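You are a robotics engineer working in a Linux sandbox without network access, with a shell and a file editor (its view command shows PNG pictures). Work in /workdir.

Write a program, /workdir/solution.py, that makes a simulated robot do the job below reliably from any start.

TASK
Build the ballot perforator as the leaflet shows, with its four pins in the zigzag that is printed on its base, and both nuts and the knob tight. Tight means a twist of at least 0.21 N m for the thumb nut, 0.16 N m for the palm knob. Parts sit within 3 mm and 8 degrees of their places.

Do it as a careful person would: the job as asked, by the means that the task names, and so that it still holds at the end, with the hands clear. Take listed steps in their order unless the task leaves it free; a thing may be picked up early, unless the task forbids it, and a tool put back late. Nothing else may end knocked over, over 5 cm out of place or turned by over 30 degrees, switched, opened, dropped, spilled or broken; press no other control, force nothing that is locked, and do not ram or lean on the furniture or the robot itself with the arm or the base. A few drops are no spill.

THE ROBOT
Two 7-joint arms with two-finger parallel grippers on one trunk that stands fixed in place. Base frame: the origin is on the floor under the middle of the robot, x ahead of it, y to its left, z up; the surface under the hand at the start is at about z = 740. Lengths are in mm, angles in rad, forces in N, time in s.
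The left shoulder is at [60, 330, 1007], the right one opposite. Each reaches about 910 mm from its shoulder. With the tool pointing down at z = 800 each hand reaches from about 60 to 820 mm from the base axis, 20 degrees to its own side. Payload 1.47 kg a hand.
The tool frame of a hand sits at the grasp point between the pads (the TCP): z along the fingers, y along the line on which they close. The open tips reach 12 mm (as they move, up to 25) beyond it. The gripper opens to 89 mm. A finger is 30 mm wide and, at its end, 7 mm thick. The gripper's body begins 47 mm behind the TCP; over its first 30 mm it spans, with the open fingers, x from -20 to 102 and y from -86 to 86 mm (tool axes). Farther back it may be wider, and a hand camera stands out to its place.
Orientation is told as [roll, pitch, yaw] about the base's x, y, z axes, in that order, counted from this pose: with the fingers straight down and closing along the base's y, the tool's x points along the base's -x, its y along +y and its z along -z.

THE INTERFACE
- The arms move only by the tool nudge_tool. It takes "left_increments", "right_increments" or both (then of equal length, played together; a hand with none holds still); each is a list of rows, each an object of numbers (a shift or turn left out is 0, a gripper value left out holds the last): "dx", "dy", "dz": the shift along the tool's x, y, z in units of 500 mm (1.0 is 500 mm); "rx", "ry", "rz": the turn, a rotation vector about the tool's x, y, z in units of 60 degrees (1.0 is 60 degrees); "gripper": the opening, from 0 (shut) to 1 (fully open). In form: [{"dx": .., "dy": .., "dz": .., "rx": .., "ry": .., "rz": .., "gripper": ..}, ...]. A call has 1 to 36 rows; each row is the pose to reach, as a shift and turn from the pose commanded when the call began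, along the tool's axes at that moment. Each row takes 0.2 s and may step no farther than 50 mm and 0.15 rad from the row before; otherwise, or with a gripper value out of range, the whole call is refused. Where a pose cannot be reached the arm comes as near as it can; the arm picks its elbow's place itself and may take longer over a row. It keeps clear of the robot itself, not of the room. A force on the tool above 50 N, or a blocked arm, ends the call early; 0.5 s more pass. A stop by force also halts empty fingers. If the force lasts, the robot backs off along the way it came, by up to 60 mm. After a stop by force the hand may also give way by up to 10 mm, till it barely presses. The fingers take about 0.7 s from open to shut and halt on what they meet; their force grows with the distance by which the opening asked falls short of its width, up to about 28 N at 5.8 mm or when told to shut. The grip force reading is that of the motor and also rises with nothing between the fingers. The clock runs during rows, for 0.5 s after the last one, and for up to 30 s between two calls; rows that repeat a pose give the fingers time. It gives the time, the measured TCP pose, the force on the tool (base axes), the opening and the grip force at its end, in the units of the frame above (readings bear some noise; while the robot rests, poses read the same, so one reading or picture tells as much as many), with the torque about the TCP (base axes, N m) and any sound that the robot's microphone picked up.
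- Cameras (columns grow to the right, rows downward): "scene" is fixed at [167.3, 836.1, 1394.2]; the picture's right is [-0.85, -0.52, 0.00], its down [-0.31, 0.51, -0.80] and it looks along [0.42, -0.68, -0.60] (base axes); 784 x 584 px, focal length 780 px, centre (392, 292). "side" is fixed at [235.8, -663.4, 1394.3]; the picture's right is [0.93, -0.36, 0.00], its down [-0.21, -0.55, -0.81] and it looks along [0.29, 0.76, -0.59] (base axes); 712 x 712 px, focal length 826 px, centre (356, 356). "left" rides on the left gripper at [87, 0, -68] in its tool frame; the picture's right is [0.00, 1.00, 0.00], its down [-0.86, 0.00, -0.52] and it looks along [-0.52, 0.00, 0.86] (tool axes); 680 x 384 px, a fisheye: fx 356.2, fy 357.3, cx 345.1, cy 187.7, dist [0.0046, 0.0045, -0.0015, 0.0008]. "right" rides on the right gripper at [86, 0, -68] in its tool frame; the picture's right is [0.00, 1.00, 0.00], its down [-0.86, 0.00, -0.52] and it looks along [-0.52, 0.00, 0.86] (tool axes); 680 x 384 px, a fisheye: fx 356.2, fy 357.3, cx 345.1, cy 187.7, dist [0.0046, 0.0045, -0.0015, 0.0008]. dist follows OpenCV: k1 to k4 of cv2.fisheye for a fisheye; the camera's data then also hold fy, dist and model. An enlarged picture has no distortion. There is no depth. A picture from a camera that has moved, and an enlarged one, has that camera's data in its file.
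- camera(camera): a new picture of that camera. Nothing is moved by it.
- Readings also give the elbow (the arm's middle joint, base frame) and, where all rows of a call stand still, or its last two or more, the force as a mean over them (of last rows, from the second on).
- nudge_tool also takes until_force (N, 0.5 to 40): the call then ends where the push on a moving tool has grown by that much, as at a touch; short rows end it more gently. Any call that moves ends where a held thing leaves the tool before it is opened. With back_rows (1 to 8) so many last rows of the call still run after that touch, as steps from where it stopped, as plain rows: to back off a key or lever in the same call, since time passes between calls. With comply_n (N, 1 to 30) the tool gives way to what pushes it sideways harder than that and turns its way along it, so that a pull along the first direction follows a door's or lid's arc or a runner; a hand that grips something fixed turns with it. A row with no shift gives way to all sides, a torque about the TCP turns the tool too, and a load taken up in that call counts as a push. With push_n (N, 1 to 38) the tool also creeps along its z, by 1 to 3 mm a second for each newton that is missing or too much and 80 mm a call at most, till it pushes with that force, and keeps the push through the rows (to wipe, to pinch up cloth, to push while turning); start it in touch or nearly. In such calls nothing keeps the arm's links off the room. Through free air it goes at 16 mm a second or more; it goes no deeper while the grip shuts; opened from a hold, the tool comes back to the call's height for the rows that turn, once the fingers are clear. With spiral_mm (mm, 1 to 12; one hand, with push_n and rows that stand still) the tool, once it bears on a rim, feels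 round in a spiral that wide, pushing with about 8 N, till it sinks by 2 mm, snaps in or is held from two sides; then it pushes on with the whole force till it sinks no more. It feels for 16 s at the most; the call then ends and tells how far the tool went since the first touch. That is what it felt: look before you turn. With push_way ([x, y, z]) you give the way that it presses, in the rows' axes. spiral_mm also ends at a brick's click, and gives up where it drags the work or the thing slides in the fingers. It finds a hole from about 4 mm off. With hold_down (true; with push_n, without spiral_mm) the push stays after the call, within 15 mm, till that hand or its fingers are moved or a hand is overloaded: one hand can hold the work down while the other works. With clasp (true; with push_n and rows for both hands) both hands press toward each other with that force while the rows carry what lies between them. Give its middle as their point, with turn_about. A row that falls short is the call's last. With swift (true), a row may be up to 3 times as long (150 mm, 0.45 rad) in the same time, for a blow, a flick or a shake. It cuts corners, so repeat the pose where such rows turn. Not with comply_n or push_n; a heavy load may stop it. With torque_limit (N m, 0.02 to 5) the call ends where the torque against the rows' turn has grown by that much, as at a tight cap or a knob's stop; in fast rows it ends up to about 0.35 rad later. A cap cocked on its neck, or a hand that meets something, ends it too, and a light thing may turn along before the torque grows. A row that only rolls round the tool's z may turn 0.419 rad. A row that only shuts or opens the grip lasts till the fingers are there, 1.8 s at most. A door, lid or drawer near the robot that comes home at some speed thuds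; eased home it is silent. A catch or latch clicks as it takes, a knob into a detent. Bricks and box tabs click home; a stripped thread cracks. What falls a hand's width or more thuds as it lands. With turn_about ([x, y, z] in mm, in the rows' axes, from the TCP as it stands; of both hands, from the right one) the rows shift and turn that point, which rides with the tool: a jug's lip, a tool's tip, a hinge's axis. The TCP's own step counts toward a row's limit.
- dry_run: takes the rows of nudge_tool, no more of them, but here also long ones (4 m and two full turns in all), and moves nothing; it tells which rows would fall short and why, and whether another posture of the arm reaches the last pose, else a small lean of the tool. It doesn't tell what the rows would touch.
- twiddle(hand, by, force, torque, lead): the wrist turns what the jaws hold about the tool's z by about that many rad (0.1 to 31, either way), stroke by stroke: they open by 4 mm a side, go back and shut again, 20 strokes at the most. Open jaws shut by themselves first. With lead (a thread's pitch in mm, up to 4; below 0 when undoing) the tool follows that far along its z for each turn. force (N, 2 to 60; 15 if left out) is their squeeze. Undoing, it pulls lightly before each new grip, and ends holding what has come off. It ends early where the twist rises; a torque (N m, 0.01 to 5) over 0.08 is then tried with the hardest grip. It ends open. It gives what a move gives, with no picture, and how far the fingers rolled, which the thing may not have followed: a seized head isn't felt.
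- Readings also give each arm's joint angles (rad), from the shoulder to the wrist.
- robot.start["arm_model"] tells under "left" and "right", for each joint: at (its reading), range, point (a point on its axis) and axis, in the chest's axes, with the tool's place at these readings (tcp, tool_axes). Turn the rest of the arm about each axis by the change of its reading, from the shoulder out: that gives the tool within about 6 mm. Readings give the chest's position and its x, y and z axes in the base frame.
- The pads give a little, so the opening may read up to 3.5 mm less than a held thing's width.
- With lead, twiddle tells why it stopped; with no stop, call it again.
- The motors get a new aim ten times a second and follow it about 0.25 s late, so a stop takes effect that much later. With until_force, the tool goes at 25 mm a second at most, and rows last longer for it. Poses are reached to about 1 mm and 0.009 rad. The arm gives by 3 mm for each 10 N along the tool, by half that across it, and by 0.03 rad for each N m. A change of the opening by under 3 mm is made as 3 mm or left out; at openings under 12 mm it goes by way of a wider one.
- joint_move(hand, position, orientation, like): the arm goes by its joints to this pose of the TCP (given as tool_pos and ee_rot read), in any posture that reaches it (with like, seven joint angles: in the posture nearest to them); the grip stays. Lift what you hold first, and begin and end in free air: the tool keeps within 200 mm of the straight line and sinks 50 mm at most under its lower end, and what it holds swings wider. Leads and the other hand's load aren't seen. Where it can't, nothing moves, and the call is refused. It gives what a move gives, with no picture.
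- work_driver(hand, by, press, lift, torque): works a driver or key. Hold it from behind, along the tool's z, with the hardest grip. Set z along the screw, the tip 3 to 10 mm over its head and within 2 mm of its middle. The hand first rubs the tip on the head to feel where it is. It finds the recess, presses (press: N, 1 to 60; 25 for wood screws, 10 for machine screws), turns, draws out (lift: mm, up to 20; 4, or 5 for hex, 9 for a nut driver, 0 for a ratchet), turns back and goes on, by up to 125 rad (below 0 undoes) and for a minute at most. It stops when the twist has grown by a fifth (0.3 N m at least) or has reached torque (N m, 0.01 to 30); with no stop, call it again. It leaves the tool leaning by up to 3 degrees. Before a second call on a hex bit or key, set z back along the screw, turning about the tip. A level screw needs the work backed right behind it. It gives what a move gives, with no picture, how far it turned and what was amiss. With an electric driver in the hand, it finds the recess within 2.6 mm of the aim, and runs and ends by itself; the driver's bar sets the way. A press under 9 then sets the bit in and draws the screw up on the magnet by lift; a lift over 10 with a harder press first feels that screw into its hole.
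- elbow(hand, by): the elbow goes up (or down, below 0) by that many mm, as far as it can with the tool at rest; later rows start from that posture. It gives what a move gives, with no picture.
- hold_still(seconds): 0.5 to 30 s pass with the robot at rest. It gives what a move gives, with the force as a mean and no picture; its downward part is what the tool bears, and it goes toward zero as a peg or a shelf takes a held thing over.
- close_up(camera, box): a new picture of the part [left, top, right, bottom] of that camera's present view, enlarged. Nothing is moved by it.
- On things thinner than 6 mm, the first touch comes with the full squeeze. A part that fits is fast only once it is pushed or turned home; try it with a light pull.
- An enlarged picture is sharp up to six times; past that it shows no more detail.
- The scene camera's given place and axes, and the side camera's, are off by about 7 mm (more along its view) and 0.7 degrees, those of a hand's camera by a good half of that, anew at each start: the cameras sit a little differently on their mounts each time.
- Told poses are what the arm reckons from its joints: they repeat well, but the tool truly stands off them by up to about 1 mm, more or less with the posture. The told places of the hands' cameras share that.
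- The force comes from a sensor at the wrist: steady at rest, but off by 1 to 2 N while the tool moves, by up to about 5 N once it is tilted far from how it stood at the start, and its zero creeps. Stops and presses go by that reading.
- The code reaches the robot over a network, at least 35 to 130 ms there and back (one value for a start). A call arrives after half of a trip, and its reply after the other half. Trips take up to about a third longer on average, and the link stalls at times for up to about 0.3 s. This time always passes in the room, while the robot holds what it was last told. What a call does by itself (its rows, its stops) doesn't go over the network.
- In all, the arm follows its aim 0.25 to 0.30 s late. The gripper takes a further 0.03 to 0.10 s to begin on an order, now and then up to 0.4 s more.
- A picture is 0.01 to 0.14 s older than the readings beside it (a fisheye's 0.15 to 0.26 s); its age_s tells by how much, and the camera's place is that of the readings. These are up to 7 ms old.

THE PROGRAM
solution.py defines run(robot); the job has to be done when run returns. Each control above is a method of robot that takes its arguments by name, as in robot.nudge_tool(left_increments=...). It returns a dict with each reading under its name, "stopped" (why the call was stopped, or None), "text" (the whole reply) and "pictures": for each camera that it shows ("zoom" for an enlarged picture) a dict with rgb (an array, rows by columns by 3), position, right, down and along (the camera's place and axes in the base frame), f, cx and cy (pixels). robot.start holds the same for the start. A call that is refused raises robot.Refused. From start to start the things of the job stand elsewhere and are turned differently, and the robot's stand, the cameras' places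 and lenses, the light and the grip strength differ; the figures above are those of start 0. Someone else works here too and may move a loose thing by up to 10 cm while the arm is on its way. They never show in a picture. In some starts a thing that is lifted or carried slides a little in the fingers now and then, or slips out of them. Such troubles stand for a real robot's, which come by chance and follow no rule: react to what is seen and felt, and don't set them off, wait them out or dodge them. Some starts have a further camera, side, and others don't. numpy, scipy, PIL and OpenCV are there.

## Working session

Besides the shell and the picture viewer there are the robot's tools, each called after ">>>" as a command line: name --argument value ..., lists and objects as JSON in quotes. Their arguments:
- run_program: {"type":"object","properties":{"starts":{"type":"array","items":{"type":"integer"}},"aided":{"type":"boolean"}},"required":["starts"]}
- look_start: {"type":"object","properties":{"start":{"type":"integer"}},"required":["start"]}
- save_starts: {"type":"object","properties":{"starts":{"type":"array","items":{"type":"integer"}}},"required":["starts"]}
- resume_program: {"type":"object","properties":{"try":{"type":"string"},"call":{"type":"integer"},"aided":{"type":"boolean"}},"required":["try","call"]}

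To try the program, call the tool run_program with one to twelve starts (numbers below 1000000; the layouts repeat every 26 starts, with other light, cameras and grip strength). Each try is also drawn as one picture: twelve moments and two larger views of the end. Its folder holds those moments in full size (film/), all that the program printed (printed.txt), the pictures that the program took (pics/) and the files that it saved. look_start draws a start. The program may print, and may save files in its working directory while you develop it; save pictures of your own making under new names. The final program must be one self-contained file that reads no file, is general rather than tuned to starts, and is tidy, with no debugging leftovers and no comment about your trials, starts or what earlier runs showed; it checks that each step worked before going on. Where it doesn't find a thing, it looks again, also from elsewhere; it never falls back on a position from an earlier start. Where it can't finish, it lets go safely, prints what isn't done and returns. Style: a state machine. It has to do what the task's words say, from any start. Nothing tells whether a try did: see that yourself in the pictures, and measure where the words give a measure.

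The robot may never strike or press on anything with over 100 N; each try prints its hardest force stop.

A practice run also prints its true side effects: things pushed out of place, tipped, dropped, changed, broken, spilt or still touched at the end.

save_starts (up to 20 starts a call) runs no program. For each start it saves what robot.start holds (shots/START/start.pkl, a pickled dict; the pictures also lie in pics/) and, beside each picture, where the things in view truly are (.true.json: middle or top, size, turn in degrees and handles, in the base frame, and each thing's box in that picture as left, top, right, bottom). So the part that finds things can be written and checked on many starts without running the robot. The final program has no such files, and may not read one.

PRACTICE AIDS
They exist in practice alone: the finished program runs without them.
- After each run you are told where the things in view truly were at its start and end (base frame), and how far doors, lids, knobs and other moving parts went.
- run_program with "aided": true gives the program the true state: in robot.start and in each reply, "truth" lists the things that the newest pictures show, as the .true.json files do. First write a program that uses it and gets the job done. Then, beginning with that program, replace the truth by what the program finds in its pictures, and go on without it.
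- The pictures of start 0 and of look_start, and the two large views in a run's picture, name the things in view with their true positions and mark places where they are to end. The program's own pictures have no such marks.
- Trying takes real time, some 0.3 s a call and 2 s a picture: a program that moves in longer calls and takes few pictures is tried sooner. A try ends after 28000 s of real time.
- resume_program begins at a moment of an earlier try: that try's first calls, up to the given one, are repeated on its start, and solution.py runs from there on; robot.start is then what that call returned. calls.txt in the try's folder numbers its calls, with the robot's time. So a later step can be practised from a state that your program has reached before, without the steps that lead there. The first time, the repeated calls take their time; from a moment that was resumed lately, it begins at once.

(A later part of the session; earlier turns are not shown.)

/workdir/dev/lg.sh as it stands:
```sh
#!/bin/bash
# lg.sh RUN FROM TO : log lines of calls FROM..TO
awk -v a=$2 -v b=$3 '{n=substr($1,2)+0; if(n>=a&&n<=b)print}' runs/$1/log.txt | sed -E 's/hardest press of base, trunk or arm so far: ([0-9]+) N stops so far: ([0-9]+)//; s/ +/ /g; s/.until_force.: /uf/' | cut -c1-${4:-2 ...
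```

```bash
cd /workdir && sed -n 1,330p src/70_job.py
```

```text
# ---------------------------------------------------------------------------------------------- the job

KIT = {LEAFLET: 1, BASE: 1, GUIDE: 1, CARRIER: 1, PRESS: 1, DIE: 1, BLOCK: 1, REST: 2, KNOB: 1, NUT: 2, SLEEVE: 2, PIN: 4}
SURVEY = {"left": ((430, 540), (600, 540), (770, 540), (760, 340), (600, 340), (430, 340), (430, 140), (600, 140), (750, 140)),
          "right": ((430, -270), (600, -270), (780, -270), (770, -60), (600, -60), (430, -60))}
PATIENCE = 12  # setbacks and detours that one part may take
THREAD_FOOT = 86.0  # where the posts widen below their thread
THREAD_PITCH = 1.25


@dataclass(eq=False)
class Seat:
    """Where a part belongs, in the base's frame, and how far above that it meets its post or hole."""
    kind: Kind
    at: tuple
    lead_in: float


def leaflet_order(zigzag):
    def on_posts(kind, height, places=(0,)):
        return [Seat(kind, (x, 0, height), POST_TOP - height) for x in places]

    both = (-POST_X, POST_X)
    return (on_posts(DIE, 20) + on_posts(GUIDE, 28) + on_posts(SLEEVE, 38, both) + on_posts(CARRIER, 58)
            + [Seat(PIN, (x, y, 72), 34) for x, y in zigzag]
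            + on_posts(PRESS, 78) + on_posts(NUT, 88, both) + [Seat(KNOB, (0, 0, 88), 11)])


def assembly(filled):
    """The base with the plates that are on it, as one kind of thing."""
    plates = [Box(*(seat.at + np.array([seat.kind.solids[0].hull.min(0), seat.kind.solids[0].hull.max(0)])))
              for seat in filled if seat.kind in PLATES]
    return Kind(BASE.name, BASE.colour, BASE.solids + plates, BASE.marks)


class Job:
    """The state machine: each state is a method that does one step, checks it and returns the next state."""

    def __init__(self, robot):
        self.link = Link(robot)
        self.hands = [Hand(self.link, side) for side in HANDS]
        self.hand = self.hands[0]
        self.things, self.base = [], None  # what stands on the table, apart from the parts that are fitted
        self.views = []  # the newest pictures of the whole table
        self.blanks = []  # the places at which the part in turn was sought in vain
        self.open_seats, self.filled = [], []
        self.slack = []  # the filled seats whose nuts have yet to be tightened
        self.part = self.seat = None  # the part in hand, and its seat from when it is over that
        self.take = self.leave = None  # the ways to take it and to leave it
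        self.target, self.drop = None, 0.0  # its pose at its goal, and from how far above that it is let go
        self.idle = 0.0  # the torque reading with no twist
        self.attempts = self.detours = self.gripped_at = 0

    def run(self):
        state = self.survey
        while state and self.attempts <= PATIENCE:
            try:
                state = state()
            except Setback as setback:
                print(f"Setback: {setback}.")
                self.attempts += 1
                state = self.recover
        self.finish()

    # ------------------------------------------------------------------ helpers

    def seated(self, seat):
        return Thing(seat.kind, self.base.pose @ pose(seat.at))

    def around(self, *left_out):
        return [thing for thing in self.things if thing not in left_out] + [
            self.seated(seat) for seat in self.filled if seat not in left_out]

    def ground(self, *left_out):
        return Ground(self.around(*left_out))

    def missing(self, kind):
        return KIT[kind] - sum(thing.kind is kind for thing in self.around())

    def first_nut(self):
        """Whether the seat in hand is that of a nut, and the other nut is not yet on."""
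        return self.seat.kind is NUT and sum(seat.kind is NUT for seat in self.open_seats) == 2

    def entered(self, part, seat):
        """Whether a part is on its post or in its hole."""
        offset, depth = part.middle - self.seated(seat).middle, 8 if part.kind in PLATES else 1.5
        return part.kind is seat.kind and norm(offset[:2]) < 6 and offset[2] < seat.lead_in - depth

    def use(self, hand):
        """Makes a hand the working one, with the other out of its way."""
        for other in self.hands:
            if other is not hand:
                other.park(self.ground())
        self.hand = hand

    def go(self, reach, tool=None, opening=None):
        self.use(reach.hand)
        if opening is not None:
            self.hand.grip(opening)
        self.hand.travel(self.ground(), reach.tool if tool is None else tool, reach.joints)

    def sweep(self):
        """Takes pictures of the whole table, from a little elsewhere at each attempt."""
        shift = 35 * min(self.attempts, 1) * turn(Z, 2.4 * self.attempts) @ X
        self.views = []
        for hand in self.hands:
            self.use(hand)
            for x, y in SURVEY[hand.side]:
                hand.travel(self.ground(), hand.facing(np.array([x, y, TABLE]) + shift, np.pi, rad(31), 350))
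                hand.grip(hand.OPEN)
                self.views.append(hand.look())

    def walk_round(self, hands, thing, sides, border):
        """Pictures of a thing, all with one camera, from several sides: bearing, lean and distance."""
        views = []
        for bearing, lean, distance in sides:
            self.go(viewpoint([self.hand] if views else hands, self.ground(), thing, distance, bearing, lean), opening=Hand.OPEN)
            views.append(self.hand.look(thing, border))
        return views

    def examine(self, part):
        """Looks closely at where a part may lie in any attitude, and takes note of it if it does."""
        sides = [(bearing, 0.0, 160 + 0.6 * part.kind.size) for bearing in (3.1, 1.6, 4.7)]
        spot = part.middle
        part.pose, quality = orient(part, self.walk_round(self.hands, part, sides, 30), self.around())
        print('HUNT', part.kind.name, '%.2f' % quality, part.middle, 'tilt %.0f' % np.degrees(angle_between(part.pose[:3, 2], Z)))  # DBG
        if quality > max(SURE + 0.05 - 0.03 * max(self.attempts - 3, 0), FAINT):
            self.things.append(part)
        else:
            self.blanks.append(spot)

    def candidates(self, kind, lifts, count):
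        """The likeliest places of a kind of part at some heights. A place counts less each time that nothing was there."""
        scores = {Thing(kind, where): score for lift in lifts
                  for where, score in likely_places(kind, self.views, self.around(), 16, TABLE + lift)}
        chosen = []
        for part in sorted(scores, key=lambda part: -scores[part] * 0.6 ** sum(norm(part.middle - b) < 30 for b in self.blanks)):
            if all(norm((part.middle - other.middle)[:2]) > 0.3 * kind.size for other in chosen):
                chosen.append(part)
        return chosen[:count]

    def perches(self, kind):
        """The places on the uppermost plate at which a small part would stay lying."""
        top = max(solid.hull[:, 2].max() for solid in assembly(self.filled).solids if isinstance(solid, Box))
        return [Thing(kind, self.base.pose @ pose((x, 0, top)) @ kind.lying(spin(Y, kind.tilt))) for x in (-26, 26) if kind.round]

    def goals(self, part):
        """Where a part may go: to its seat, or to the table for a better grip; one that is upside down, first on its side."""
        kind, ground, detour = part.kind, self.ground(part), 4.0 + 6 * self.detours
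        seats = [seat for seat in self.open_seats if seat.kind is kind]
        poses = np.concatenate([raised(self.seated(seat).pose, drop) @ spins(kind) for drop in kind.drops for seat in seats])
        goals = [Goal(poses, 0.08 * np.repeat(kind.drops, len(poses) // len(kind.drops)), seats[0].lead_in + 30, True),
                 table_goal(ground, kind, spin(Y, kind.tilt), detour)]
        if part.pose[2, 2] < -0.5:
            tilts = (72, 84) if kind.round else (60, -60, 76, -76)
            goals += [table_goal(ground, kind, spin(Y, rad(tilt)), detour + 0.4 * (abs(tilt) - 42)) for tilt in tilts]
        return goals + [table_goal(ground, kind, part.pose, detour + 35)]

    def let_go(self, rise):
        hand = self.hand
        self.part = hand.held
        hand.grip(hand.load.kind.width + RELEASE)
        hand.load = None
        self.things.append(self.part)
        hand.go_on(raised(hand.aim, rise))

    def release_thread(self, rise):
        hand = self.hand
        self.part = hand.held
        hand.grip(self.part.kind.width + RELEASE)
        hand.load = None
        hand.aim = raised(hand.aim, hand.pose[2, 3] - hand.aim[2, 3])
        hand.go_on(raised(hand.aim, rise))

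    def withdraw(self):
        """Takes the hand out from among things. A part that is already on its post or in its hole is left there."""
        hand = self.hand
        if hand.load and not hand.holding:  # it is gone, or has shifted so far that it has to be laid down
            hand.span, self.gripped_at = hand.opening, -np.inf
            if not hand.holding:
                hand.load = None
                hand.grip(PIN.width)
        if hand.load and self.seat and self.entered(hand.held, self.seat):
            self.let_go(0)
        if not hand.clear(self.ground(), hand.aim, 9):
            hand.slide(raised(hand.aim, 40), 5, until_force=15)

    def lay_down(self):
        hand, tool = self.hand, self.leave.tool
        self.go(self.leave, raised(tool, STANDOFF))
        if not hand.slide(raised(tool, 4), 5, until_force=6):
            hand.slide(raised(tool, -3), 1, until_force=3)
        self.let_go(STANDOFF)

    def feel_load(self):
        """Measures how the part lies in the fingers, in which it may have slid."""
        hand, kind = self.hand, self.hand.load.kind
        view = hand.look(hand.held, 10)
        held, axes = view.tool @ squared(hand.load), view.tool[:3, :3]
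        where, quality = fit(Thing(kind, held), [view], [], 5, (1.5, 1, 1.5, 0.5, 3, 0.5), axes)
        turned = spin(axes[:, 1], rad([0, -12, 12, -26, 26]), carry(held, kind.waist * Z)) @ held
        fits = [fit(Thing(kind, start), [view], [], 14, (5, 1, 5, 0.5, 7, 0.5), axes) for start in turned]
        slid, better = best_of(kind, fits, [view], [])
        if better > quality + 0.07:
            where, quality = slid, better
        hand.load.pose = inv(view.tool) @ where
        return quality

    def anchor(self, kind):
        """The plate that a kind of part goes into, or else the base, and the things round that."""
        seat = next((seat for seat in self.filled if seat.kind is {PIN: CARRIER, KNOB: PRESS}.get(kind)), None)
        return (self.seated(seat), self.around(seat)) if seat else (self.base, self.around(self.base))

    def sight_base(self, part, views):
        """Measures where the assembly stands under a part; tells whether the pictures show it."""
        anchor, others = self.anchor(part.kind)
        where, quality = fit(anchor, views, [*others, part], 6, (2, 2, 1, 0.15, 0.15, 1))
        if quality > SURE:
            self.base.pose = where @ pose(place(inv(anchor.pose) @ self.base.pose))
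        return quality > SURE

    def sight_level(self, part, views):
        """Measures how high the press plate lies under a nut, as the arm's own heights vary with its posture."""
        plate, others = self.anchor(KNOB)
        where, quality = fit(plate, views, [*others, part], 6, (1.5, 1.5, 2.5, 0, 0, 0.5))
        print('level %.2f %.1f' % (quality, where[2, 3] - plate.pose[2, 3]))  # DBG
        if quality > SURE:
            self.base.pose = raised(self.base.pose, where[2, 3] - plate.pose[2, 3])

    def sight_part(self, views):
        """The part that pictures show in or above the seat in hand, and its support."""
        kind, home = self.seat.kind, self.seated(self.seat).pose
        spread = (0.7, 0.7, 4, 1, 2, 0.5)
        where, quality = best_fit(fit(Thing(kind, raised(home, height)), views, self.around(self.seat), 8, spread, home[:3, :3])
                                  for height in np.arange(0, self.seat.lead_in, 8))
        print('VERIFY', kind.name, '%.2f' % quality, place(inv(home) @ where))  # DBG
        return Thing(kind, where), quality * (where[2, 3] > home[2, 3] - 5.5)  # what lies lower is the plate below

    def tool_at(self, height):
        """The tool's pose that has the held part so high over its seat."""
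        return self.base.pose @ raised(self.target, height) @ inv(self.hand.load.pose)

    def height(self, part):
        """How high a part is over the seat in hand."""
        return carry(inv(self.seated(self.seat).pose), part.middle)[2] - part.kind.middle[2]

    def feel_through(self, level):
        """Lowers the held part a little below a level; where it bears on a rim, shifts it about till it sinks."""
        hand, target = self.hand, self.target
        if hand.slide(self.tool_at(level + 2), 3, rest=3, until_force=6):
            return False
        free = hand.force[2]
        for shift in np.vstack([np.zeros(3), *(circle(0, radius, 0.9)[:, :3] for radius in (0.8, 1.5, 2.2))]):
            self.target = pose(shift) @ target
            if self.attempts > self.gripped_at:  # dragging has not helped, so it is lifted each time
                hand.slide(self.tool_at(level + 2), 3)
            hand.slide(self.tool_at(level - 3), 1.5, rest=3)
            if hand.force[2] - free < 1.2 and self.height(hand.held) < level - 1.8:
                print('probed', self.seat.kind.name, level, shift[:2], inv(hand.aim)[:3, :3] @ self.base.pose[:3, :3] @ shift)  # DBG
                return True
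        return False

    # ------------------------------------------------------------------ states: knowing the table

    def survey(self):
        self.sweep()
        for hand in self.hands:
            hand.camera.table_hue = table_hue([view for view in self.views if view.camera is hand.camera])
        leaflet = find_leaflet(self.views)
        if not leaflet:
            raise Setback("the leaflet is not to be seen")
        self.things = [leaflet, *find(BASE, self.views, [leaflet], 1, discord=4)]
        if self.missing(BASE):
            raise Setback("the base is not to be seen")
        self.base = self.things[-1]
        return self.study_base

    def study_base(self):
        close = []
        for hand in self.hands[::-1]:
            sides = np.array([(1.2, 0.3, 270), (2.6, -0.1, 250), (3.7, 0.55, 290), (5.1, 0.1, 260)]) + (0.5 * self.attempts, 0, 0)
            close += self.walk_round([hand], self.base, sides, 15)
            misses = calibrate(hand.camera, self.base, close[-4:], [])
            print(misses)  # DBG
            if np.sum(misses < 1) < 3:
                raise Setback("the pictures of the base do not agree")
        zigzag = read_zigzag(self.base, close)
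        if zigzag is None:
            raise Setback("the zigzag cannot be read")
        self.open_seats = leaflet_order(zigzag)
        for kind in KIT:
            self.things += find(kind, self.views, self.things, self.missing(kind))
        return self.hunt

    def search(self):
        """Looks over the whole table again, and forgets what is no longer in its place."""
        self.sweep()
        if presence(self.base, self.views, self.around()) < SURE:
            for base in find(assembly(self.filled), self.views, self.around(self.base, *self.filled), 1):
                self.base.pose = base.pose
        self.things = [thing for thing in self.things
                       if thing.kind in (LEAFLET, BASE) or presence(thing, self.views, self.around()) > SURE]
        for kind in (BLOCK, REST):
            self.things += find(kind, self.views, self.around(), self.missing(kind))
        return self.hunt

    def hunt(self):
        """Takes a close look at each spot that has the colour of a missing part; in the end also on top of other things."""
        for kind in (kind for kind in KIT if kind.width and self.missing(kind)):
            parts = self.candidates(kind, [0], self.missing(kind) + 3)
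            if self.attempts >= 2 and kind is self.open_seats[0].kind:
                parts += self.candidates(kind, np.arange(BASE_TOP, POST_TOP, 16), 3) + self.perches(kind)
            for part in parts:
                if self.missing(kind):
                    self.examine(part)
        return self.choose

    def recover(self):
        """After a setback: finds out how things stand."""
        self.withdraw()
        if not self.open_seats:
            return self.survey
        if self.hand.load:
            return self.inspect
        return self.check_seat if self.seat else self.search

    # ------------------------------------------------------------------ states: taking a part

    def plan(self, part, hands):
        """The best way to take a part, and its cost with what has to follow."""
```

```bash
cd /workdir && sed -n 330,641p src/70_job.py
```

```text
        """The best way to take a part, and its cost with what has to follow."""
        ground = self.ground(part)
        return best_take(ways_to_take(hands, ground, part), ground, part, self.goals(part))

    def choose(self):
        if not self.open_seats:
            return None
        kind, self.seat = self.open_seats[0].kind, None
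        if self.slack and kind is not NUT:
            self.seat, self.part = self.slack[0], self.seated(self.slack[0])
            return self.reach_thread
        for part, seat in itertools.product(self.things, self.open_seats):
            if part.kind is kind and self.entered(part, seat):  # it has fallen there
                self.part, self.seat = part, seat
                self.things.remove(part)
                return self.judge_seat
        plans = [(part, *self.plan(part, self.hands)) for part in self.things if part.kind is kind]
        if not plans:
            raise Setback(f"no {kind.name} is to be seen")
        self.part, self.take, _ = min(plans, key=lambda plan: plan[2])
        return self.approach if self.take else self.shove

    def shove(self):
        """Pushes a part that no grip reaches to a better place."""
        self.attempts += 1
        self.things.remove(self.part)
        self.examine(self.part)
        if self.part not in self.things or self.plan(self.part, self.hands)[0]:
            return self.choose
        plan = way_to_shove(self.hands, self.ground(self.part), self.part)
        if not plan:
            self.things.remove(self.part)
            self.blanks.append(self.part.middle)
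            raise Setback(f"the {self.part.kind.name} is out of reach")
        way, stroke = plan
        print('SHOVE', self.part.kind.name, self.part.middle, way.cost, stroke)  # DBG
        self.go(way, backed(way.tool, STANDOFF), 0)
        if not self.hand.slide(way.tool, 3, until_force=4):
            self.hand.slide(pose(stroke) @ way.tool, 4, until_force=15)
        self.hand.move(backed(self.hand.aim, STANDOFF))
        self.things.remove(self.part)
        return self.search

    def approach(self):
        part, expected = self.part, self.part.pose
        self.go(self.take, backed(self.take.tool, STANDOFF), part.kind.width + 12)
        view, others = self.hand.look(part, 15), self.around(part)
        rolls = spin(X, rad([0, -7, 7] if part.kind in PLATES else [0]))
        fits = [measure(Thing(part.kind, where), [view], others, 3) for where in part.pose @ rolls]
        part.pose, quality = best_of(part.kind, fits, [view], others)
        if quality < (FAINT if part.kind is PIN else SURE):  # steel mirrors the table
            self.things.remove(part)
            raise Setback(f"the {part.kind.name} is not where it was")
        take, _ = self.plan(part, [self.hand])
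        if take and near(self.take.tool, take.tool, 25, 0.3):
            self.take = take
        elif near(expected, part.pose, 2, 0.06):
            self.take.tool = part.pose @ inv(expected) @ self.take.tool
        else:
            self.take = take
            self.attempts += 0.25
            return self.approach if take else self.choose
        return self.pick

    def pick(self):
        hand, part, tool = self.hand, self.part, self.take.tool
        hand.grip(self.take.opening)
        hand.move(backed(tool, 40))
        if hand.slide(backed(tool, 4), 5, until_force=6):
            hand.move(backed(tool, STANDOFF))
            self.things.remove(part)
            raise Setback(f"something is in the way to the {part.kind.name}")
        hand.slide(tool, 1, until_force=4)
        self.things.remove(part)
        if not hand.seize(part):
            self.blanks.append(part.middle)
            hand.move(backed(tool, STANDOFF))
            raise Setback(f"the grip has missed the {part.kind.name}")
        self.gripped_at = self.attempts
        hand.move(raised(hand.aim, 35), 12)
        return self.inspect

    def inspect(self):
        """Sees how the part is held, and decides where it goes; after two setbacks with one grip, to the table."""
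        quality, self.seat = self.feel_load(), None
        hand, goals = self.hand, self.goals(self.hand.held)
        if quality < FAINT or self.attempts >= self.gripped_at + 2:
            goals = goals[1:]
        ways = [(way, goal) for goal in goals if (way := way_to_leave(hand, self.ground(), hand.load, goal))]
        if not ways:
            raise Setback(f"there is no place for the {hand.load.kind.name}")
        self.leave, goal = min(ways, key=lambda pair: pair[0].cost - 2.5 * pair[1].fitting)
        self.target = goal.poses[self.leave.index]
        return self.align if goal.fitting else self.set_down

    def set_down(self):
        """Lays the part on the table. One that may topple is looked at again, and after trouble the whole table is."""
        troubled = self.attempts >= self.gripped_at + 2
        self.lay_down()
        self.detours += 1
        self.attempts += 1
        kind = self.part.kind
        self.part.pose = pose((*carry(self.target, kind.middle)[:2], TABLE)) @ kind.lying(self.target)
        if self.target[2, 3] > self.part.pose[2, 3] + 1 or abs(self.target[2, 2] - np.cos(kind.tilt)) > 0.02:
            self.things.remove(self.part)
            self.examine(self.part)
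        return self.search if troubled else self.choose

    # ------------------------------------------------------------------ states: fitting a part

    def align(self):
        hand, kind = self.hand, self.hand.load.kind
        target = inv(self.base.pose) @ self.target
        seat = min((seat for seat in self.open_seats if seat.kind is kind), key=lambda seat: norm(place(target) - seat.at))
        self.seat, self.drop = seat, target[2, 3] - seat.at[2]
        self.target = raised(target, -self.drop)
        hover, sides = self.tool_at(seat.lead_in + 30), []
        if kind in PLATES:  # a plate hides the base, so that is looked at from one side
            tools = pose(np.array([[-100.0], [100], [-75], [75]]) * self.base.pose[:3, 1]) @ hover
            sides = reaches(hand, self.ground(), tools, np.where(hand.clear(self.ground(), tools, 11), (0, 1, 1, 2), np.inf))
        self.go(*sides[:1] or (self.leave, hover))
        if not self.sight_base(hand.held, [hand.look(self.anchor(kind)[0], 10)]):
            raise Setback("the base is not where it was")
        self.go(self.leave, self.tool_at(seat.lead_in + 15))
        if self.feel_load() < FAINT:
            raise Setback(f"the {kind.name} has shifted in the fingers")
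        self.idle = hand.torque(hand.held.middle)
        return self.insert

    def insert(self):
        hand, seat = self.hand, self.seat
        levels = {PIN: [seat.lead_in - 1.5], NUT: [seat.lead_in - 1], KNOB: [seat.lead_in]}
        if not all(map(self.feel_through, levels.get(seat.kind, [seat.lead_in - 1, THREAD_FOOT - seat.at[2]]))):
            hand.slide(self.tool_at(seat.lead_in + 15), 5)
            raise Setback(f"the {seat.kind.name} does not go in")
        if seat.kind in TIGHT:
            hand.slide(self.tool_at(4), 1.0, until_force=3)
            print('entered', self.height(hand.held))  # DBG
            return self.screw
        if not hand.slide(self.tool_at(self.drop + 2), 4.0, until_force=5):
            hand.slide(self.tool_at(self.drop), 1.0, until_force=4)
        self.let_go(seat.lead_in + 30)
        return self.verify

    def verify(self):
        """Looks from where the hand is whether the part has reached its seat."""
        self.things.remove(self.part)
        part, quality = self.sight_part([self.hand.look(self.seated(self.seat), 30)])
        if quality > SURE + 0.1 and self.height(part) < 2.5:
            return self.done
        self.things.append(self.part)
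        return self.check_seat

    def check_seat(self):
        """Looks from several sides whether the part is in its seat, has stuck above it or is gone."""
        seat = self.seat
        views = self.walk_round(self.hands, self.seated(seat), [(bearing, 0.2, 210) for bearing in (3.1, 1.6, 4.7)], 50)
        self.things = [thing for thing in self.things if thing is not self.part]
        self.sight_base(self.seated(seat), views)
        self.part, quality = self.sight_part(views)
        if quality > SURE + 0.1 and self.entered(self.part, seat):
            return self.judge_seat
        self.seat = None
        self.attempts += 1
        return self.search

    def judge_seat(self):
        """Decides how to go on with a part that is on its post or in its hole."""
        if self.seat.kind in TIGHT:
            return self.reach_thread
        if self.height(self.part) < 2.5:
            return self.done
        self.things.append(self.part)
        return self.press_home

    def press_home(self):
        """Presses lightly on a part that has stuck above its seat, and wiggles it; a plate at its higher end."""
        part = self.part
        along = np.sign(part.pose[2, 0]) * np.array([38, 30, 22]) if part.kind in PLATES else [0]
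        way = way_to_press(self.hands, self.ground(), carry(part.pose, grid(along, [0], [part.kind.solids[0].hull[:, 2].max()])))
        if not way:
            raise Setback(f"the {part.kind.name} has stuck out of reach")
        above = raised(way.tool, 60)
        self.go(way, above, 0)
        if self.hand.slide(raised(way.tool, -4 - self.height(part)), 2, until_force=4):
            self.hand.rub(3.0, 3.0)
        self.hand.move(above)
        self.hand.grip(60)
        self.attempts += 1
        return self.check_seat

    # ------------------------------------------------------------------ states: screwing

    def reach_thread(self):
        """Brings the open hand over a nut or the knob that is on its thread."""
        way = way_to_turn(self.hands, self.ground(self.seat), self.part)
        if not way:
            raise Setback(f"the {self.part.kind.name} is out of reach")
        self.go(way, raised(way.tool, 35), self.part.kind.width + RELEASE)
        return self.regrip

    def regrip(self):
        """Winds the open hand back, and takes the nut or knob again, square and centred."""
        hand, part, kind = self.hand, self.part, self.part.kind
        views = [hand.look(part, 12)]
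        tool = upright_grip(part, heading(-hand.aim[:3, 0]))
        hand.wind(part.middle, -free_turn(hand, self.ground(self.seat), tool, part.middle, -1))
        views.append(hand.look(part, 12))
        part.pose, quality = fit(Thing(kind, pose(place(part.pose))), views, self.around(self.seat), 6, (1.5, 1.5, 3, 1, 1, 0))
        print('seen %.2f' % quality, place(inv(self.seated(self.seat).pose) @ part.pose))  # DBG
        if quality < SURE or hand.slide(upright_grip(part, heading(-hand.aim[:3, 0])), 3, until_force=6):
            hand.move(raised(hand.aim, 40))
            raise Setback(f"the {kind.name} is not where it was")
        if self.first_nut():
            self.sight_level(part, views)
        self.idle = hand.torque(part.middle)
        if not hand.seize(part):
            hand.move(raised(hand.aim, 40))
            raise Setback(f"the grip has missed the {kind.name}")
        hand.load.pose = inv(hand.aim) @ part.pose
        return self.screw

    def screw(self):
        """One stroke. One nut alone would tip the press plate, so the first is only run down till it nearly touches."""
        hand, seat, kind = self.hand, self.seat, self.seat.kind
        part = Thing(kind, hand.aim @ hand.load.pose)
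        angle = free_turn(hand, self.ground(seat), hand.aim, part.middle, 1)
        to_seat = max(self.height(part) - 0.5, 0.02) * 2 * np.pi / THREAD_PITCH
        snug = to_seat < angle and self.first_nut()
        stopped = hand.wind(part.middle, to_seat if snug else angle, push_n=3, torque_limit=0.8 * TIGHT[kind])
        print('twist %.2f' % (hand.torque(part.middle) - self.idle), 'angle %.1f' % angle, 'height %.1f' % self.height(hand.held))  # DBG
        hand.check_load()
        self.attempts += 0.1 + angle / 40
        if stopped and not snug:
            return self.tighten
        self.release_thread(40 * snug)
        return self.done if snug else self.regrip

    def tighten(self):
        """Turns on in small steps till the twist is far over the mark, or has been over it often enough."""
        hand, centre, ground = self.hand, self.hand.held.middle, self.ground(self.seat)
        mark, twists = TIGHT[self.seat.kind], [0.0]
        if self.seat.kind is NUT:  # its twist grows over a long way
            hand.wind(centre, min(free_turn(hand, ground, hand.aim, centre, 1) / 2 + 0.1, 1.6), torque_limit=2.4 * mark)
        for _ in np.arange(0, min(free_turn(hand, ground, hand.aim, centre, 1) + 0.2, 2.2), 0.06):
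            hand.wind(centre, 0.06, 0.021)
            twists.append(hand.torque(centre) - self.idle)
            slipping = twists[-1] < max(twists) - 0.15
            needed = (6 if self.seat.kind is NUT else 20) / (1 + slipping)
            if sum(twist > 1.12 * mark for twist in twists) >= needed or twists[-1] > 2.5 * mark:
                print('TIGHT', *['%.2f' % twist for twist in twists[1:]], 'height %.1f' % self.height(hand.held))  # DBG
                return self.check_thread
            if len(twists) > 9 and max(twists) < 0.5 * mark:
                break
        print('twists', *['%.2f' % twist for twist in twists[1:]])  # DBG
        self.release_thread(0)
        return self.regrip

    def check_thread(self):
        """A part that is tight above its seat has bound, and is wound back."""
        hand, seat, centre = self.hand, self.seat, self.hand.held.middle
        bound = self.height(hand.held) > 3.5
        if bound:
            hand.wind(centre, -free_turn(hand, self.ground(seat), hand.aim, centre, -1))
        self.release_thread(40)
        if bound:
            raise Setback(f"the {seat.kind.name} binds above its seat")
        return self.done

    # ------------------------------------------------------------------ states: ending

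    def done(self):
        """Ticks off a seat. Once both nuts are on, each of them is tightened once more."""
        seat, self.seat, self.attempts, self.detours, self.blanks = self.seat, None, 0, 0, []
        if seat in self.slack:
            self.slack.remove(seat)
        else:
            print(f"Fitted: {seat.kind.name}.")
            self.open_seats.remove(seat)
            self.filled.append(seat)
            self.slack += [seat] if seat.kind is NUT else []
        return self.choose

    def empty_hand(self):
        hand = self.hand
        self.withdraw()
        if hand.load:
            goal = table_goal(self.ground(), hand.load.kind, hand.held.pose, 0)
            self.leave = way_to_leave(hand, self.ground(), hand.load, goal)
            if self.leave:
                self.lay_down()
            else:
                hand.slide(raised(hand.aim, TABLE - hand.held.middle[2]), 5, until_force=4)
                self.let_go(STANDOFF)

    def finish(self):
        """Lets go safely, takes the hands clear and tells what is not done."""
        for step in [self.empty_hand] + [functools.partial(hand.park, self.ground()) for hand in self.hands]:
            try:
                step()
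            except Setback as setback:
                print(f"Setback: {setback}.")
        undone = [f"{seat.kind.name} not tightened" for seat in self.slack]
        undone += [f"{seat.kind.name} not fitted" for seat in self.open_seats]
        if undone or not self.filled:
            print(f"Not done: {', '.join(undone) or 'nothing is fitted'}.")
        else:
            print("The perforator is built, with both nuts and the knob tight.")


def run(robot):
    Job(robot).run()
```

```bash
cd /workdir && bash dev/lg.sh 037_start22001 860 925 170 | grep -v POSTURE | grep -v "nudge [27] p" | head -70; cat dev/dv.py; ls runs/037_start22001 | grep -E "my07(4|5|9)" 
```

```text
#868 l nudge 4 p 544.1 266.5 874.9 F 0.3 0.3 0.4 w 35.9 27.6
#868 Setback: the palm knob does not go in.
#868 recover
#868 inspect
#869 fit palm knob q 0.62 [ 0.09 -1.82 -0.37] [ 0.01 -0.15 0. ]
#869 fit palm knob q 0.67 [ 2.6 -1.54 -2.95] [ 0.23 -9.55 0.01]
#869 set_down
#871 l joint p 431.8 104.3 918.8 F 0.0 0.4 0.3 q 0.038 -0.051 0.52 2.232 -0.023 0.972 2.058 w 35.9 27.7
#872 l nudge 3 p 432.7 104.7 820.1 F -0.1 0.3 0.6 w 35.9 27.9
#873 l nudge 11 {uf6} p 432.5 104.5 769.2 F 0.0 0.5 0.7 w 35.9 28.2
#874 l nudge 8 {uf3} p 432.5 104.9 765.4 F 0.1 0.7 0.9 w 35.9 28.0 stopped in row 7 (left hand): FORCE
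#875 l nudge 1 p 432.5 104.9 765.4 F 0.2 0.6 0.7 w 46.6 0.1
#877 l nudge 1 p 432.1 104.3 820.5 F -0.1 0.5 0.5 w 88.4 0.1
#878 l nudge 3 p 432.6 104.0 919.9 F 0.3 0.0 0.7 w 88.4 0.0
#879 l joint p 414.3 124.5 914.8 F -0.1 0.2 0.8 q 0.274 -0.14 0.248 2.347 0.04 0.93 0.496 w 88.4 0.2
#880 l nudge 3 p 448.7 104.6 855.5 F 0.1 0.5 1.2 w 88.4 0.0
#881 MOVED palm knob [429.0, 105.0, 756.0] 4.0
#882 l nudge 3 p 414.0 125.3 915.1 F 0.0 0.5 0.4 w 88.4 0.1
#883 l joint p 404.5 104.6 914.9 F -0.2 0.1 0.6 q 0.384 -0.133 0.192 2.342 0.028 0.927 -0.84 w 88.4 0.2
#884 l nudge 3 p 438.1 82.3 855.6 F -0.2 0.4 0.6 w 88.4 0.0
#886 l nudge 3 p 404.0 104.9 915.6 F 0.1 0.5 0.8 w 88.4 0.0
#887 l joint p 428.5 118.8 915.5 F 0.0 0.2 0.7 q 0.757 -0.087 -0.234 2.292 -0.026 0.935 1.936 w 88.4 0.0
#889 HUNT palm knob 0.75 [428.52 105.09 756.29] tilt 2
#889 search
#891 l joint p 415.3 572.8 987.4 F 0.5 0.0 1.2 q -0.695 -0.405 -0.021 2.536 0.567 0.661 -1.105 w 88.4 0.0
#893 l nudge 5 p 585.3 573.0 988.1 F 0.3 0.2 1.0 w 88.4 0.1
#895 l joint p 755.0 572.6 987.4 F 0.4 0.3 0.7 q -0.391 0.583 0.021 1.374 0.281 0.702 -0.543 w 88.4 0.1
#897 l nudge 6 p 745.0 372.5 988.0 F 0.2 0.1 1.2 w 88.4 0.2
#899 l nudge 5 p 584.7 372.9 987.2 F 0.6 0.7 0.5 w 88.4 0.1
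#901 l joint p 600.0 374.4 1126.8 F 0.1 0.6 0.8 q -0.562 -0.302 0.283 2.4 -0.984 -0.197 0.857 w 88.4 0.0
#902 l joint p 415.2 372.5 987.4 F 0.6 0.2 0.8 q -1.108 -0.468 0.59 2.388 -2.389 -0.784 2.187 w 88.4 0.0
#904 l nudge 6 p 415.7 172.1 987.2 F 0.5 0.2 0.6 w 88.4 0.1
#906 l joint p 555.9 103.3 1197.2 F 0.5 -0.1 1.8 q -0.431 -0.436 0.585 2.267 -1.232 -0.222 1.595 w 88.4 0.0
#907 l joint p 585.8 172.4 987.5 F 0.5 0.3 0.9 q 0.066 -0.045 0.251 2.232 -0.346 0.459 0.593 w 88.4 0.0
#909 l nudge 5 p 736.0 172.9 986.8 F 0.1 0.1 0.7 w 88.4 0.0
#911 l joint p 544.9 473.5 1059.3 F -0.2 0.5 0.3 q -0.185 -0.113 -0.033 1.984 -0.206 1.023 -0.098 w 88.4 0.1
#912 l joint p 270.0 528.7 1060.2 F -0.5 0.6 1.0 q -0.625 -0.667 -0.094 2.353 -0.058 1.442 -0.695 w 88.4 0.1
#913 r joint p 566.7 -368.1 1197.0 F 0.7 -0.6 1.5 q 0.131 -0.492 -0.22 2.33 1.239 0.354 -1.463 w 38.5 0.1
#914 r joint p 416.1 -244.5 990.5 F 0.8 0.7 1.3 q 0.991 -0.34 -0.408 2.325 2.508 -0.75 -2.178 w 38.5 0.1
#915 r nudge 1 p 417.0 -244.7 990.2 F 1.0 0.4 1.1 w 88.8 0.0
#917 r joint p 608.9 -230.0 1120.2 F 0.6 -0.3 1.3 q 0.588 -0.215 -0.204 2.281 1.292 -0.166 -1.061 w 88.8 0.0
#918 r joint p 586.5 -245.1 989.9 F 0.9 0.8 1.2 q 0.094 -0.108 0.077 2.307 -0.199 0.415 0.337 w 88.8 0.1
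#920 r joint p 766.6 -245.0 989.4 F 0.5 0.7 1.4 q 0.141 0.469 -0.012 1.559 -0.11 0.583 0.209 w 88.8 0.0
#924 r joint p 587.6 -34.4 990.4 F 0.9 0.5 0.9 q 0.682 0.157 -0.112 1.957 -0.471 0.62 0.902 w 88.8 0.1
"""offline helpers for runs made with dev/dbg.py;  CLI: dv.py run n1 n2 ... -> v/a.png with fit overlays"""
from ld import *
ALL={k.name:k for k in [*KINDS.values(),LEAFLET]}
class Run:
    def __init__(s,run):
        s.dir=sorted(glob.glob(f'/workdir/runs/{run}' if '_' in str(run) else f'/workdir/runs/*_start{run}'))[-1]; s.d=pickle.load(open(s.dir+'/dbg.pkl','rb')); s.cams={h:Camera(*c) for h,c in s.d['cams'].items()}; s.fits=s.d['fits']
    def view(s,n):
        z=dict(s.d['views'][n],rgb=cv2.imread(f'{s.dir}/my{n:04d}.jpg')[:,:,::-1].copy()); return View(z,s.cams[z['hand']],z['tool'],z['w'])
    def things(s,l): return [Thing(ALL[n],p) for n,p in l if n in ALL]
    def pic(s,n,crop=False):
        v=s.view(n); F=[f for f in s.fits if f['n']==n]
        if not F: return draw(v,[])
        best={}
        for f in sorted(F,key=lambda f:f['q']): best[f['kind']]=f
        T=[Thing(ALL[f['kind']],f['pose']) for f in best.values()]
        return draw(v,T,s.things(F[-1]['others']),crop=T[0] if crop else None)
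if __name__=='__main__':
    r=Run(sys.argv[1]); N=[min(r.d["views"],key=lambda k:abs(k-int(a))) for a in sys.argv[2:]]; c=min(len(N),4 if len(N)>6 else 3)
    mont([r.pic(n) for n in N],'/workdir/v/a.png',c,min(600,1500//c),[str(n) for n in N])
my0745.jpg
my0749.jpg
my0751.jpg
my0790.jpg
my0792.jpg
my0794.jpg
```

```bash
cd /workdir && python dev/dv.py 037_start22001 745 751 790 794 869 749
```

```text
(no output)
```

View /workdir/v/a.png

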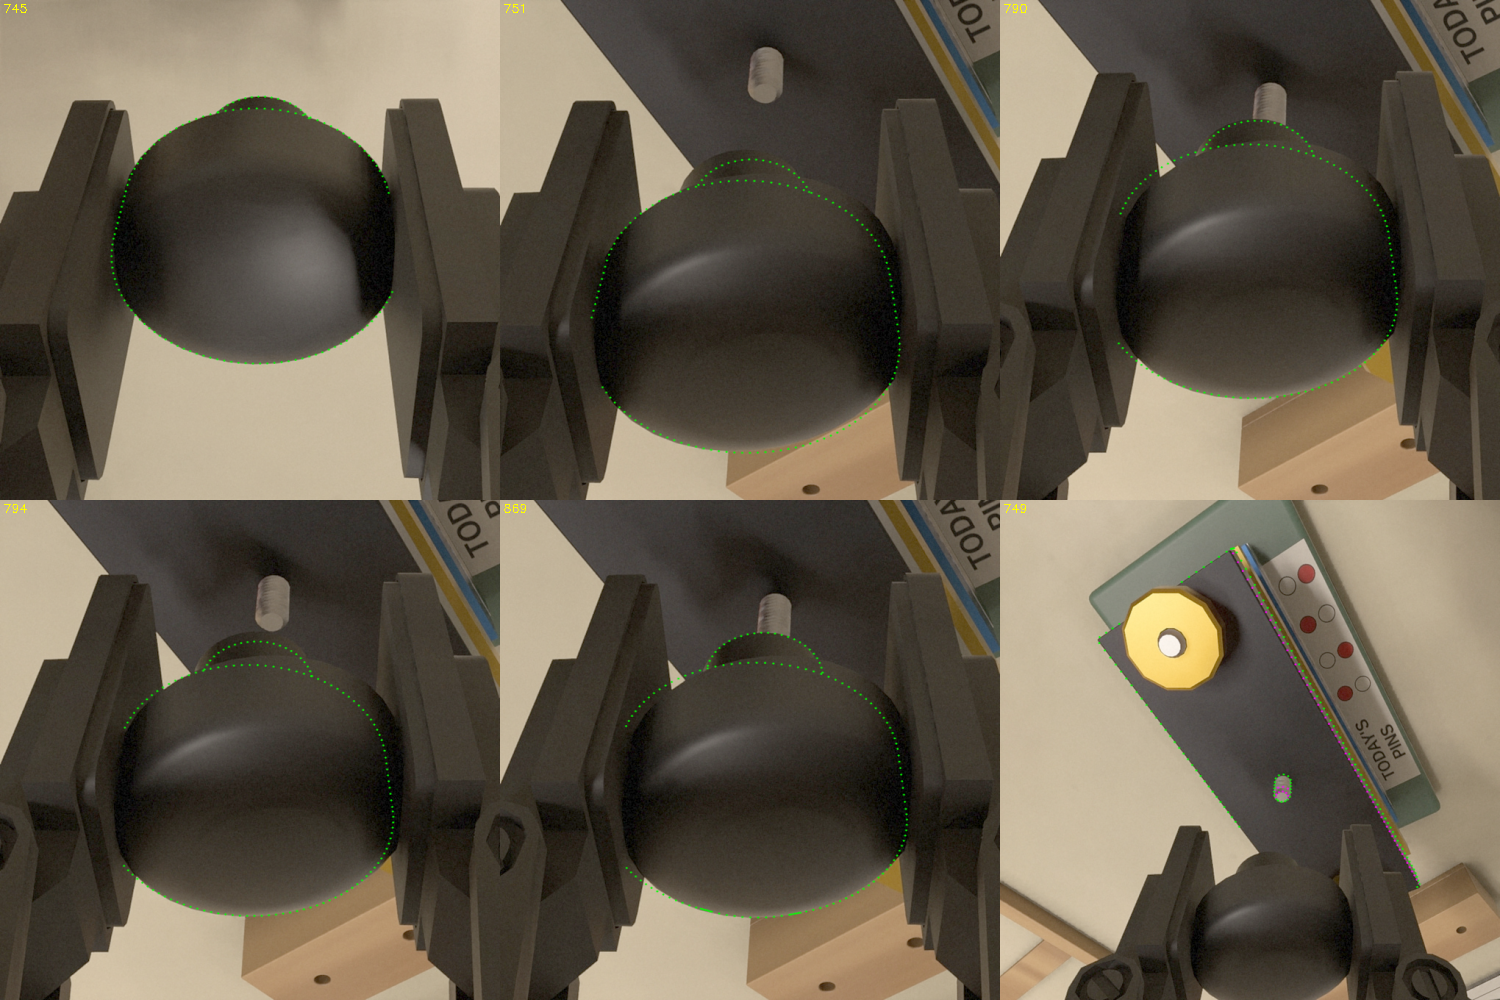

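```bash
cd /workdir && grep -n -A14 "^def squared" src/*.py | cut -d- -f3- ; grep -n -A22 "def seize" src/55_hand.py | cut -d- -f2-; sed -n '/^def fit/,/^def presence/p' src/40_vision.py | head -90; cat dev/dbg.py | head -90
```

```text
src/60_plan.py:97:def squared(load):
    """The pose of a load once the pads have turned it flat against themselves and brought it to their middle."""
    kind, axes = load.kind, load.pose[:3, :3]
    across = unit(Y - axes[1, 2] * axes[:, 2]) if kind.round else np.sign(axes[1, 1]) * axes[:, 1]
    waist = carry(load.pose, kind.waist * Z)
    return pose(waist * (1, 0, 1), swing(across, Y)) @ pose(-waist) @ load.pose


def hold_cost(hand, load):
    """What it costs to fit a part that is held so: screws need the tool's axis, a pin's tip has to be in view."""
    axis = load.pose[:3, 2]
    if load.kind in TIGHT:
        return 0.0 if angle_between(axis, -Z) < rad(7) and abs(carry(load.pose, load.kind.waist * Z)[0]) < 5 else np.inf
    if load.kind is PIN:
        sight = angle_between(axis, place(hand.camera.mount) - place(load.pose))
98:    def seize(self, part):
        """Shuts the fingers on a part, and opens them again if they do not find its width; tells whether they did."""
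        opening, self.span = self.opening, part.kind.width
        self.grip(0)
        if self.holding:
            self.load = Thing(part.kind, inv(self.pose) @ part.pose)
        else:
            self.grip(opening)
        return bool(self.load)

    def play(self, rows, **options):
        return self.link.call("nudge_tool", **{f"{self.side}_increments": rows}, **options)["stopped"]

    def follow(self, steps, **options):
        """Plays shifts and turns from the present pose, one in each row."""
        rows = steps / np.repeat([500, rad(60)], 3)
        return self.play([dict(zip(("dx", "dy", "dz", "rx", "ry", "rz"), row)) for row in rows.tolist()], **options)

    def glide(self, whole, count, rest, **options):
        """Plays a shift and turn in so many even rows, and some more at rest."""
        return self.follow(np.minimum(np.arange(1, count + rest + 1) / count, 1)[:, None] * whole, **options)

    def rub(self, radius, force):
def fit(thing, views, others, reach, spread, axes=np.eye(3)):
    """The pose near a thing's own that best explains the pictures, and its support.

    spread says how far it may be off (three shifts, three turns in degrees, along the given axes).
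    """
    spread = np.r_[spread[:3], rad(spread[3:]), SIZE_NOISE * thing.kind.round] + 1e-5
    guess, total = Thing(thing.kind, thing.pose), np.zeros(7)
    others = [other for other in others if other is not thing]
    for share in (1.0, 0.4, 0.15, 0.0):
        near = max(share * reach, 1.0)
        probes = [Probe(guess, view, others, near) for view in views]
        frame = pose(guess.middle, axes)
        motions = [np.c_[motion(probe.points, probe.normals, frame), np.sum(probe.normals * (probe.points - guess.middle), 1)]
                   for probe in probes]
        change = search(probes, motions, share * spread, near) if near > 1 else np.zeros(7)
        change = settle(probes, motions, change, spread, -total, [max(0.3, 0.06 * near)] * 2 + [0.2] * 2)[:6]
        guess.pose, total[:6] = frame @ twist(change) @ inv(frame) @ guess.pose, total[:6] + change
    return guess.pose, support([Probe(guess, view, others, 1.0) for view in views])


ARM_ERROR = np.r_[[0.25] * 3, [0.001] * 3]  # how far a told pose of a hand may be from the true one


def calibrate(camera, thing, views, others):
    """Finds where a camera truly sits, and where a thing on the table stands that it saw from several sides.

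    Returns how far each useful view still misses the thing.
    """
    spread = np.r_[3.5, 3.5, 8.0, [0.008] * 3, 10, 10, 0.5, 1e-5, 1e-5, 0.1]
    marks = []
    for view in views:
        seen, quality = fit(thing, [view], others, 20, (7, 7, 5, 0.6, 0.6, 2))
        probe = Probe(Thing(thing.kind, seen), view, [other for other in others if other is not thing], 1.0)
        found, weight = probe.nearest(0.0, 0.3)
        if quality > 0.4:
            edge = probe.points + found[:, None] * probe.normals
            marks.append((view, carry(inv(seen), probe.points), carry(inv(view.pose), edge),
                          probe.normals @ view.pose[:3, :3], weight / EDGE_NOISE ** 2))
    misses = np.zeros(len(marks))
    for tolerance in (50, 50, 2, 1, 0.5, 0.5):
        moved = inv(camera.told) @ camera.mount
        total = np.r_[place(moved), rotvec(moved), 0, 0, thing.pose[2, 3] - TABLE, 0, 0, 0]
        normal, right = np.diag(spread ** -2.0), -total / spread ** 2
        for k, (view, model, edge, normals, weight) in enumerate(marks):
            points, normals = carry(thing.pose, model), normals @ view.pose[:3, :3].T
            miss = np.sum((carry(view.pose, edge) - points) * normals, 1)
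            rows = np.c_[-motion(points, normals, view.pose), motion(points, normals, thing.pose), miss]
            sums = rows.T * weight @ rows
            slack = np.diag((ARM_ERROR * (1 + (misses[k] / tolerance) ** 2)) ** -2.0)
            sums -= sums[:, :6] @ np.linalg.solve(sums[:6, :6] + slack, sums[:6])
            normal, right = normal + sums[:12, :12], right + sums[:12, 12]
            misses[k] = np.sqrt(np.average(miss ** 2, weights=weight))
        change = np.linalg.solve(normal, right)
        camera.mount, thing.pose = camera.mount @ twist(change[:6]), thing.pose @ twist(change[6:])
    return misses




# ======================= development wrapper (not part of the final program)
import builtins, pickle, traceback, sys, io, base64, zlib
np.set_printoptions(precision=2, suppress=True, linewidth=200)
_out = open('log.txt', 'w'); _n = [0]; _fits = []; _views = {}; _first = []; _snaps = {}; _truth = []; _ev = []; _SNAP = []; _now = []
def print(*a):
    builtins.print('#%d' % _n[0], *a, *(_now if str(a[0]).startswith('seen') else []), file=_out, flush=True)
    if str(a[0]).startswith(('Setback', 'Not done')): _ev.append('%d %s' % (_n[0], a[0].replace('Setback: ', '').replace('the ', '')[:34]))
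_call = Link.call
def _logged(self, name, **k):
    h = k.get('hand') or k.get('camera') or ('left' if 'left_increments' in k else 'right')
    rows = k.get(h + '_increments'); o = {a: b for a, b in k.items() if a not in ('hand', 'camera', 'position', 'orientation', 'like', 'box', 'turn_about') and 'incr' not in a}
    assert _n[0] < 2600, 'too many calls'
    try: r = _call(self, name, **k)
    except Setback as e: print('   REFUSED', name, e, np.array(k.get('like', [])), 'from', self.readings.get(h + '_joint angles')); raise
    _n[0] += 1
    if name != 'close_up':
        extra = [l for l in r['text'].split('\n') if l and not l.startswith(('left', 'right', 'chest', 'time', 'hardest', 'stops so', 'truth'))]
        print('   ', h[0], name[:5], len(rows) if rows else '', o or '', 'p', *r[h + '_tool_pos'], 'F', *r[h + '_wrist_force'], *(['T', *r[h + '_torque'], 'j7', r[h + '_joint angles'][6]] if 'turn_about' in k else []), *(['q', *r[h + '_joint angles']] if name == 'joint_move' else []), 'w', r[h + '_grip_width'], r[h + '_grasp_force'], *[l.replace('the force on the tool changed by as much as was asked; the commanded pose now lies on the row\'s line, as far along as the tool got', 'FORCE')[:250] for l in extra])
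        if name == 'joint_move' and np.abs(np.subtract(k['like'], r[h + '_joint angles'])).max() > 0.12: print('POSTURE', np.array(k['like']), np.subtract(r[h + '_joint angles'], k['like']))
        if any('leant' in l or 'blocked' in l for l in extra): print('TOUCH joints', r[h + '_joint angles']); _ev.append('%d TOUCH' % _n[0])
    else:
        T = r.get('truth') or []; _now.clear()
        for t in (T.get('things', []) if isinstance(T, dict) else T):
            if isinstance(t, dict) and 'centre' in t:
                if t['centre'][2] < 762 + 40 * ('base' in t['name']) and not any(u['name'] == t['name'] and norm(np.subtract(u['centre'], t['centre'])) < 4 for _, u in _truth) and _first: print('MOVED', t['name'], t['centre'], t.get('yaw'))
                if t['centre'][2] > 820 and t['name'] in ('thumb nut', 'palm knob', 'press plate') and sys._getframe(3).f_code.co_name == 'regrip': _now.append('%s %d/%d' % (t['name'][-4:], t['centre'][2], t.get('tilt', 0)))
                _truth.append((_n[0], {a: t.get(a) for a in ('name', 'centre', 'yaw')}))
    return r
Link.call = _logged
_look = Hand.look
def _look2(self, *a, **k):
    v = _look(self, *a, **k); v.n = _n[0]; v.close = bool(a)
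    cv2.imwrite('my%04d.jpg' % v.n, v.rgb[:, :, ::-1], [cv2.IMWRITE_JPEG_QUALITY, 97, cv2.IMWRITE_JPEG_SAMPLING_FACTOR, cv2.IMWRITE_JPEG_SAMPLING_FACTOR_444])
    _views[v.n] = dict(f=v.f, cx=v.centre[0] + .5, cy=v.centre[1] + .5, tool=v.tool, hand=self.side, w=self.load.kind.width if self.load else self.opening, close=v.close, by=sys._getframe(1).f_code.co_name)
    return v
Hand.look = _look2
_fit = fit; _best = {}
def fit(thing, views, others, reach, spread, axes=np.eye(3)):
    where, q = _fit(thing, views, others, reach, spread, axes); n = views[-1].n
    if views[0].close and sys._getframe(1).f_code.co_name not in ('calibrate', 'refit'):
        F = pose(thing.middle, axes); D = inv(F) @ where @ inv(thing.pose) @ F
        if q > _best.get(n, -1) + 0.03 and _views[n]['by'] != 'walk_round': print('  fit', thing.kind.name, 'q %.2f' % q, place(D), np.degrees(rotvec(D))); _best[n] = q
        _fits.append(dict(n=n, kind=thing.kind.name, start=thing.pose, pose=where, q=q, others=[(o.kind.name, o.pose) for o in others if o is not thing], args=(reach, spread, axes)))
    return where, q
class _P(pickle.Pickler):
    def persistent_id(self, o): return o.name if isinstance(o, Kind) else 'link' if isinstance(o, Link) else 'none' if isinstance(o, View) or (isinstance(o, np.ndarray) and o.size > 50000) else 'cls' + o.__name__ if isinstance(o, type) and o in (Hand, Kinematics, Camera, Thing, Seat, Reach) else None
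class _U(pickle.Unpickler):
    def persistent_load(self, p): return self.link if p == 'link' else None if p == 'none' else globals()[p[3:]] if p.startswith('cls') else next(k for k in KIT if k.name == p)
def _wrap(name):
    f = getattr(Job, name)
    def g(self):
        print(name)
        try: b = io.BytesIO(); _P(b).dump({k: v for k, v in self.__dict__.items() if k != 'survey'}); _snaps.setdefault(_n[0], (name, self.link.readings['time'], zlib.compress(b.getvalue())))
        except Exception as e: print('SNAP', e)
        if name == 'choose':
            if not _first: _first.extend((t.kind.name, t.pose) for t in self.things)
            if len(self.around()) != 18: print('MISSING', [k.name for k in KIT if self.missing(k)])
        r = f(self)
        if name == 'choose' and self.take and self.open_seats: print('PART', self.part.kind.name, self.part.middle.round(), self.take.hand.side, 'cost %.1f' % self.take.cost, 'pitch/roll', np.degrees(np.arcsin(self.take.tool[2, :2])).round())
        return r
    setattr(Job, name, g)
_names = [n for n in Job.__dict__ if callable(getattr(Job, n))]
for _name in _names[_names.index('survey'):]:
    if getattr(Job, _name).__code__.co_argcount == 1: _wrap(_name)
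def run(robot):
    t0 = time.time(); state = None
    if _SNAP:
        r = robot.start if 'left_tool_pos' in robot.start else robot.hold_still(seconds=0.5)
        _n[0], (name, _, blob) = min((pickle.loads(base64.b64decode(s)) for s in _SNAP), key=lambda s: abs(s[1][1] - r['time'])); _n[0] += r is not robot.start
        u = _U(io.BytesIO(zlib.decompress(blob))); u.link = Link(robot); u.link.readings = r
        job = Job.__new__(Job); job.__dict__.update(slack=[], idle=0.0, turned=0.0); job.__dict__.update(u.load())
        for h in job.hands: h.arm.clockwise = np.sign(h.arm.axes[6] @ h.arm.tool[:3, 2])
        pass; state = getattr(job, name)
    else: job = Job(robot)
    try:
        if state: job.survey = state
        job.run()
    except Exception: print(traceback.format_exc()); builtins.print(traceback.format_exc()[-200:])
    pickle.dump(dict(views=_views, fits=_fits, cams={h.side: (h.camera.told, h.camera.mount, h.camera.table_hue) for h in job.hands}, first=_first, snaps=_snaps, truth=_truth,
                     things=[(t.kind.name, t.pose) for t in job.around()]), open('dbg.pkl', 'wb'))
    builtins.print('filled', len(job.filled), 'real %.0f cpu %.0f' % (time.time() - t0, time.process_time()), 'events', len(_ev))
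```

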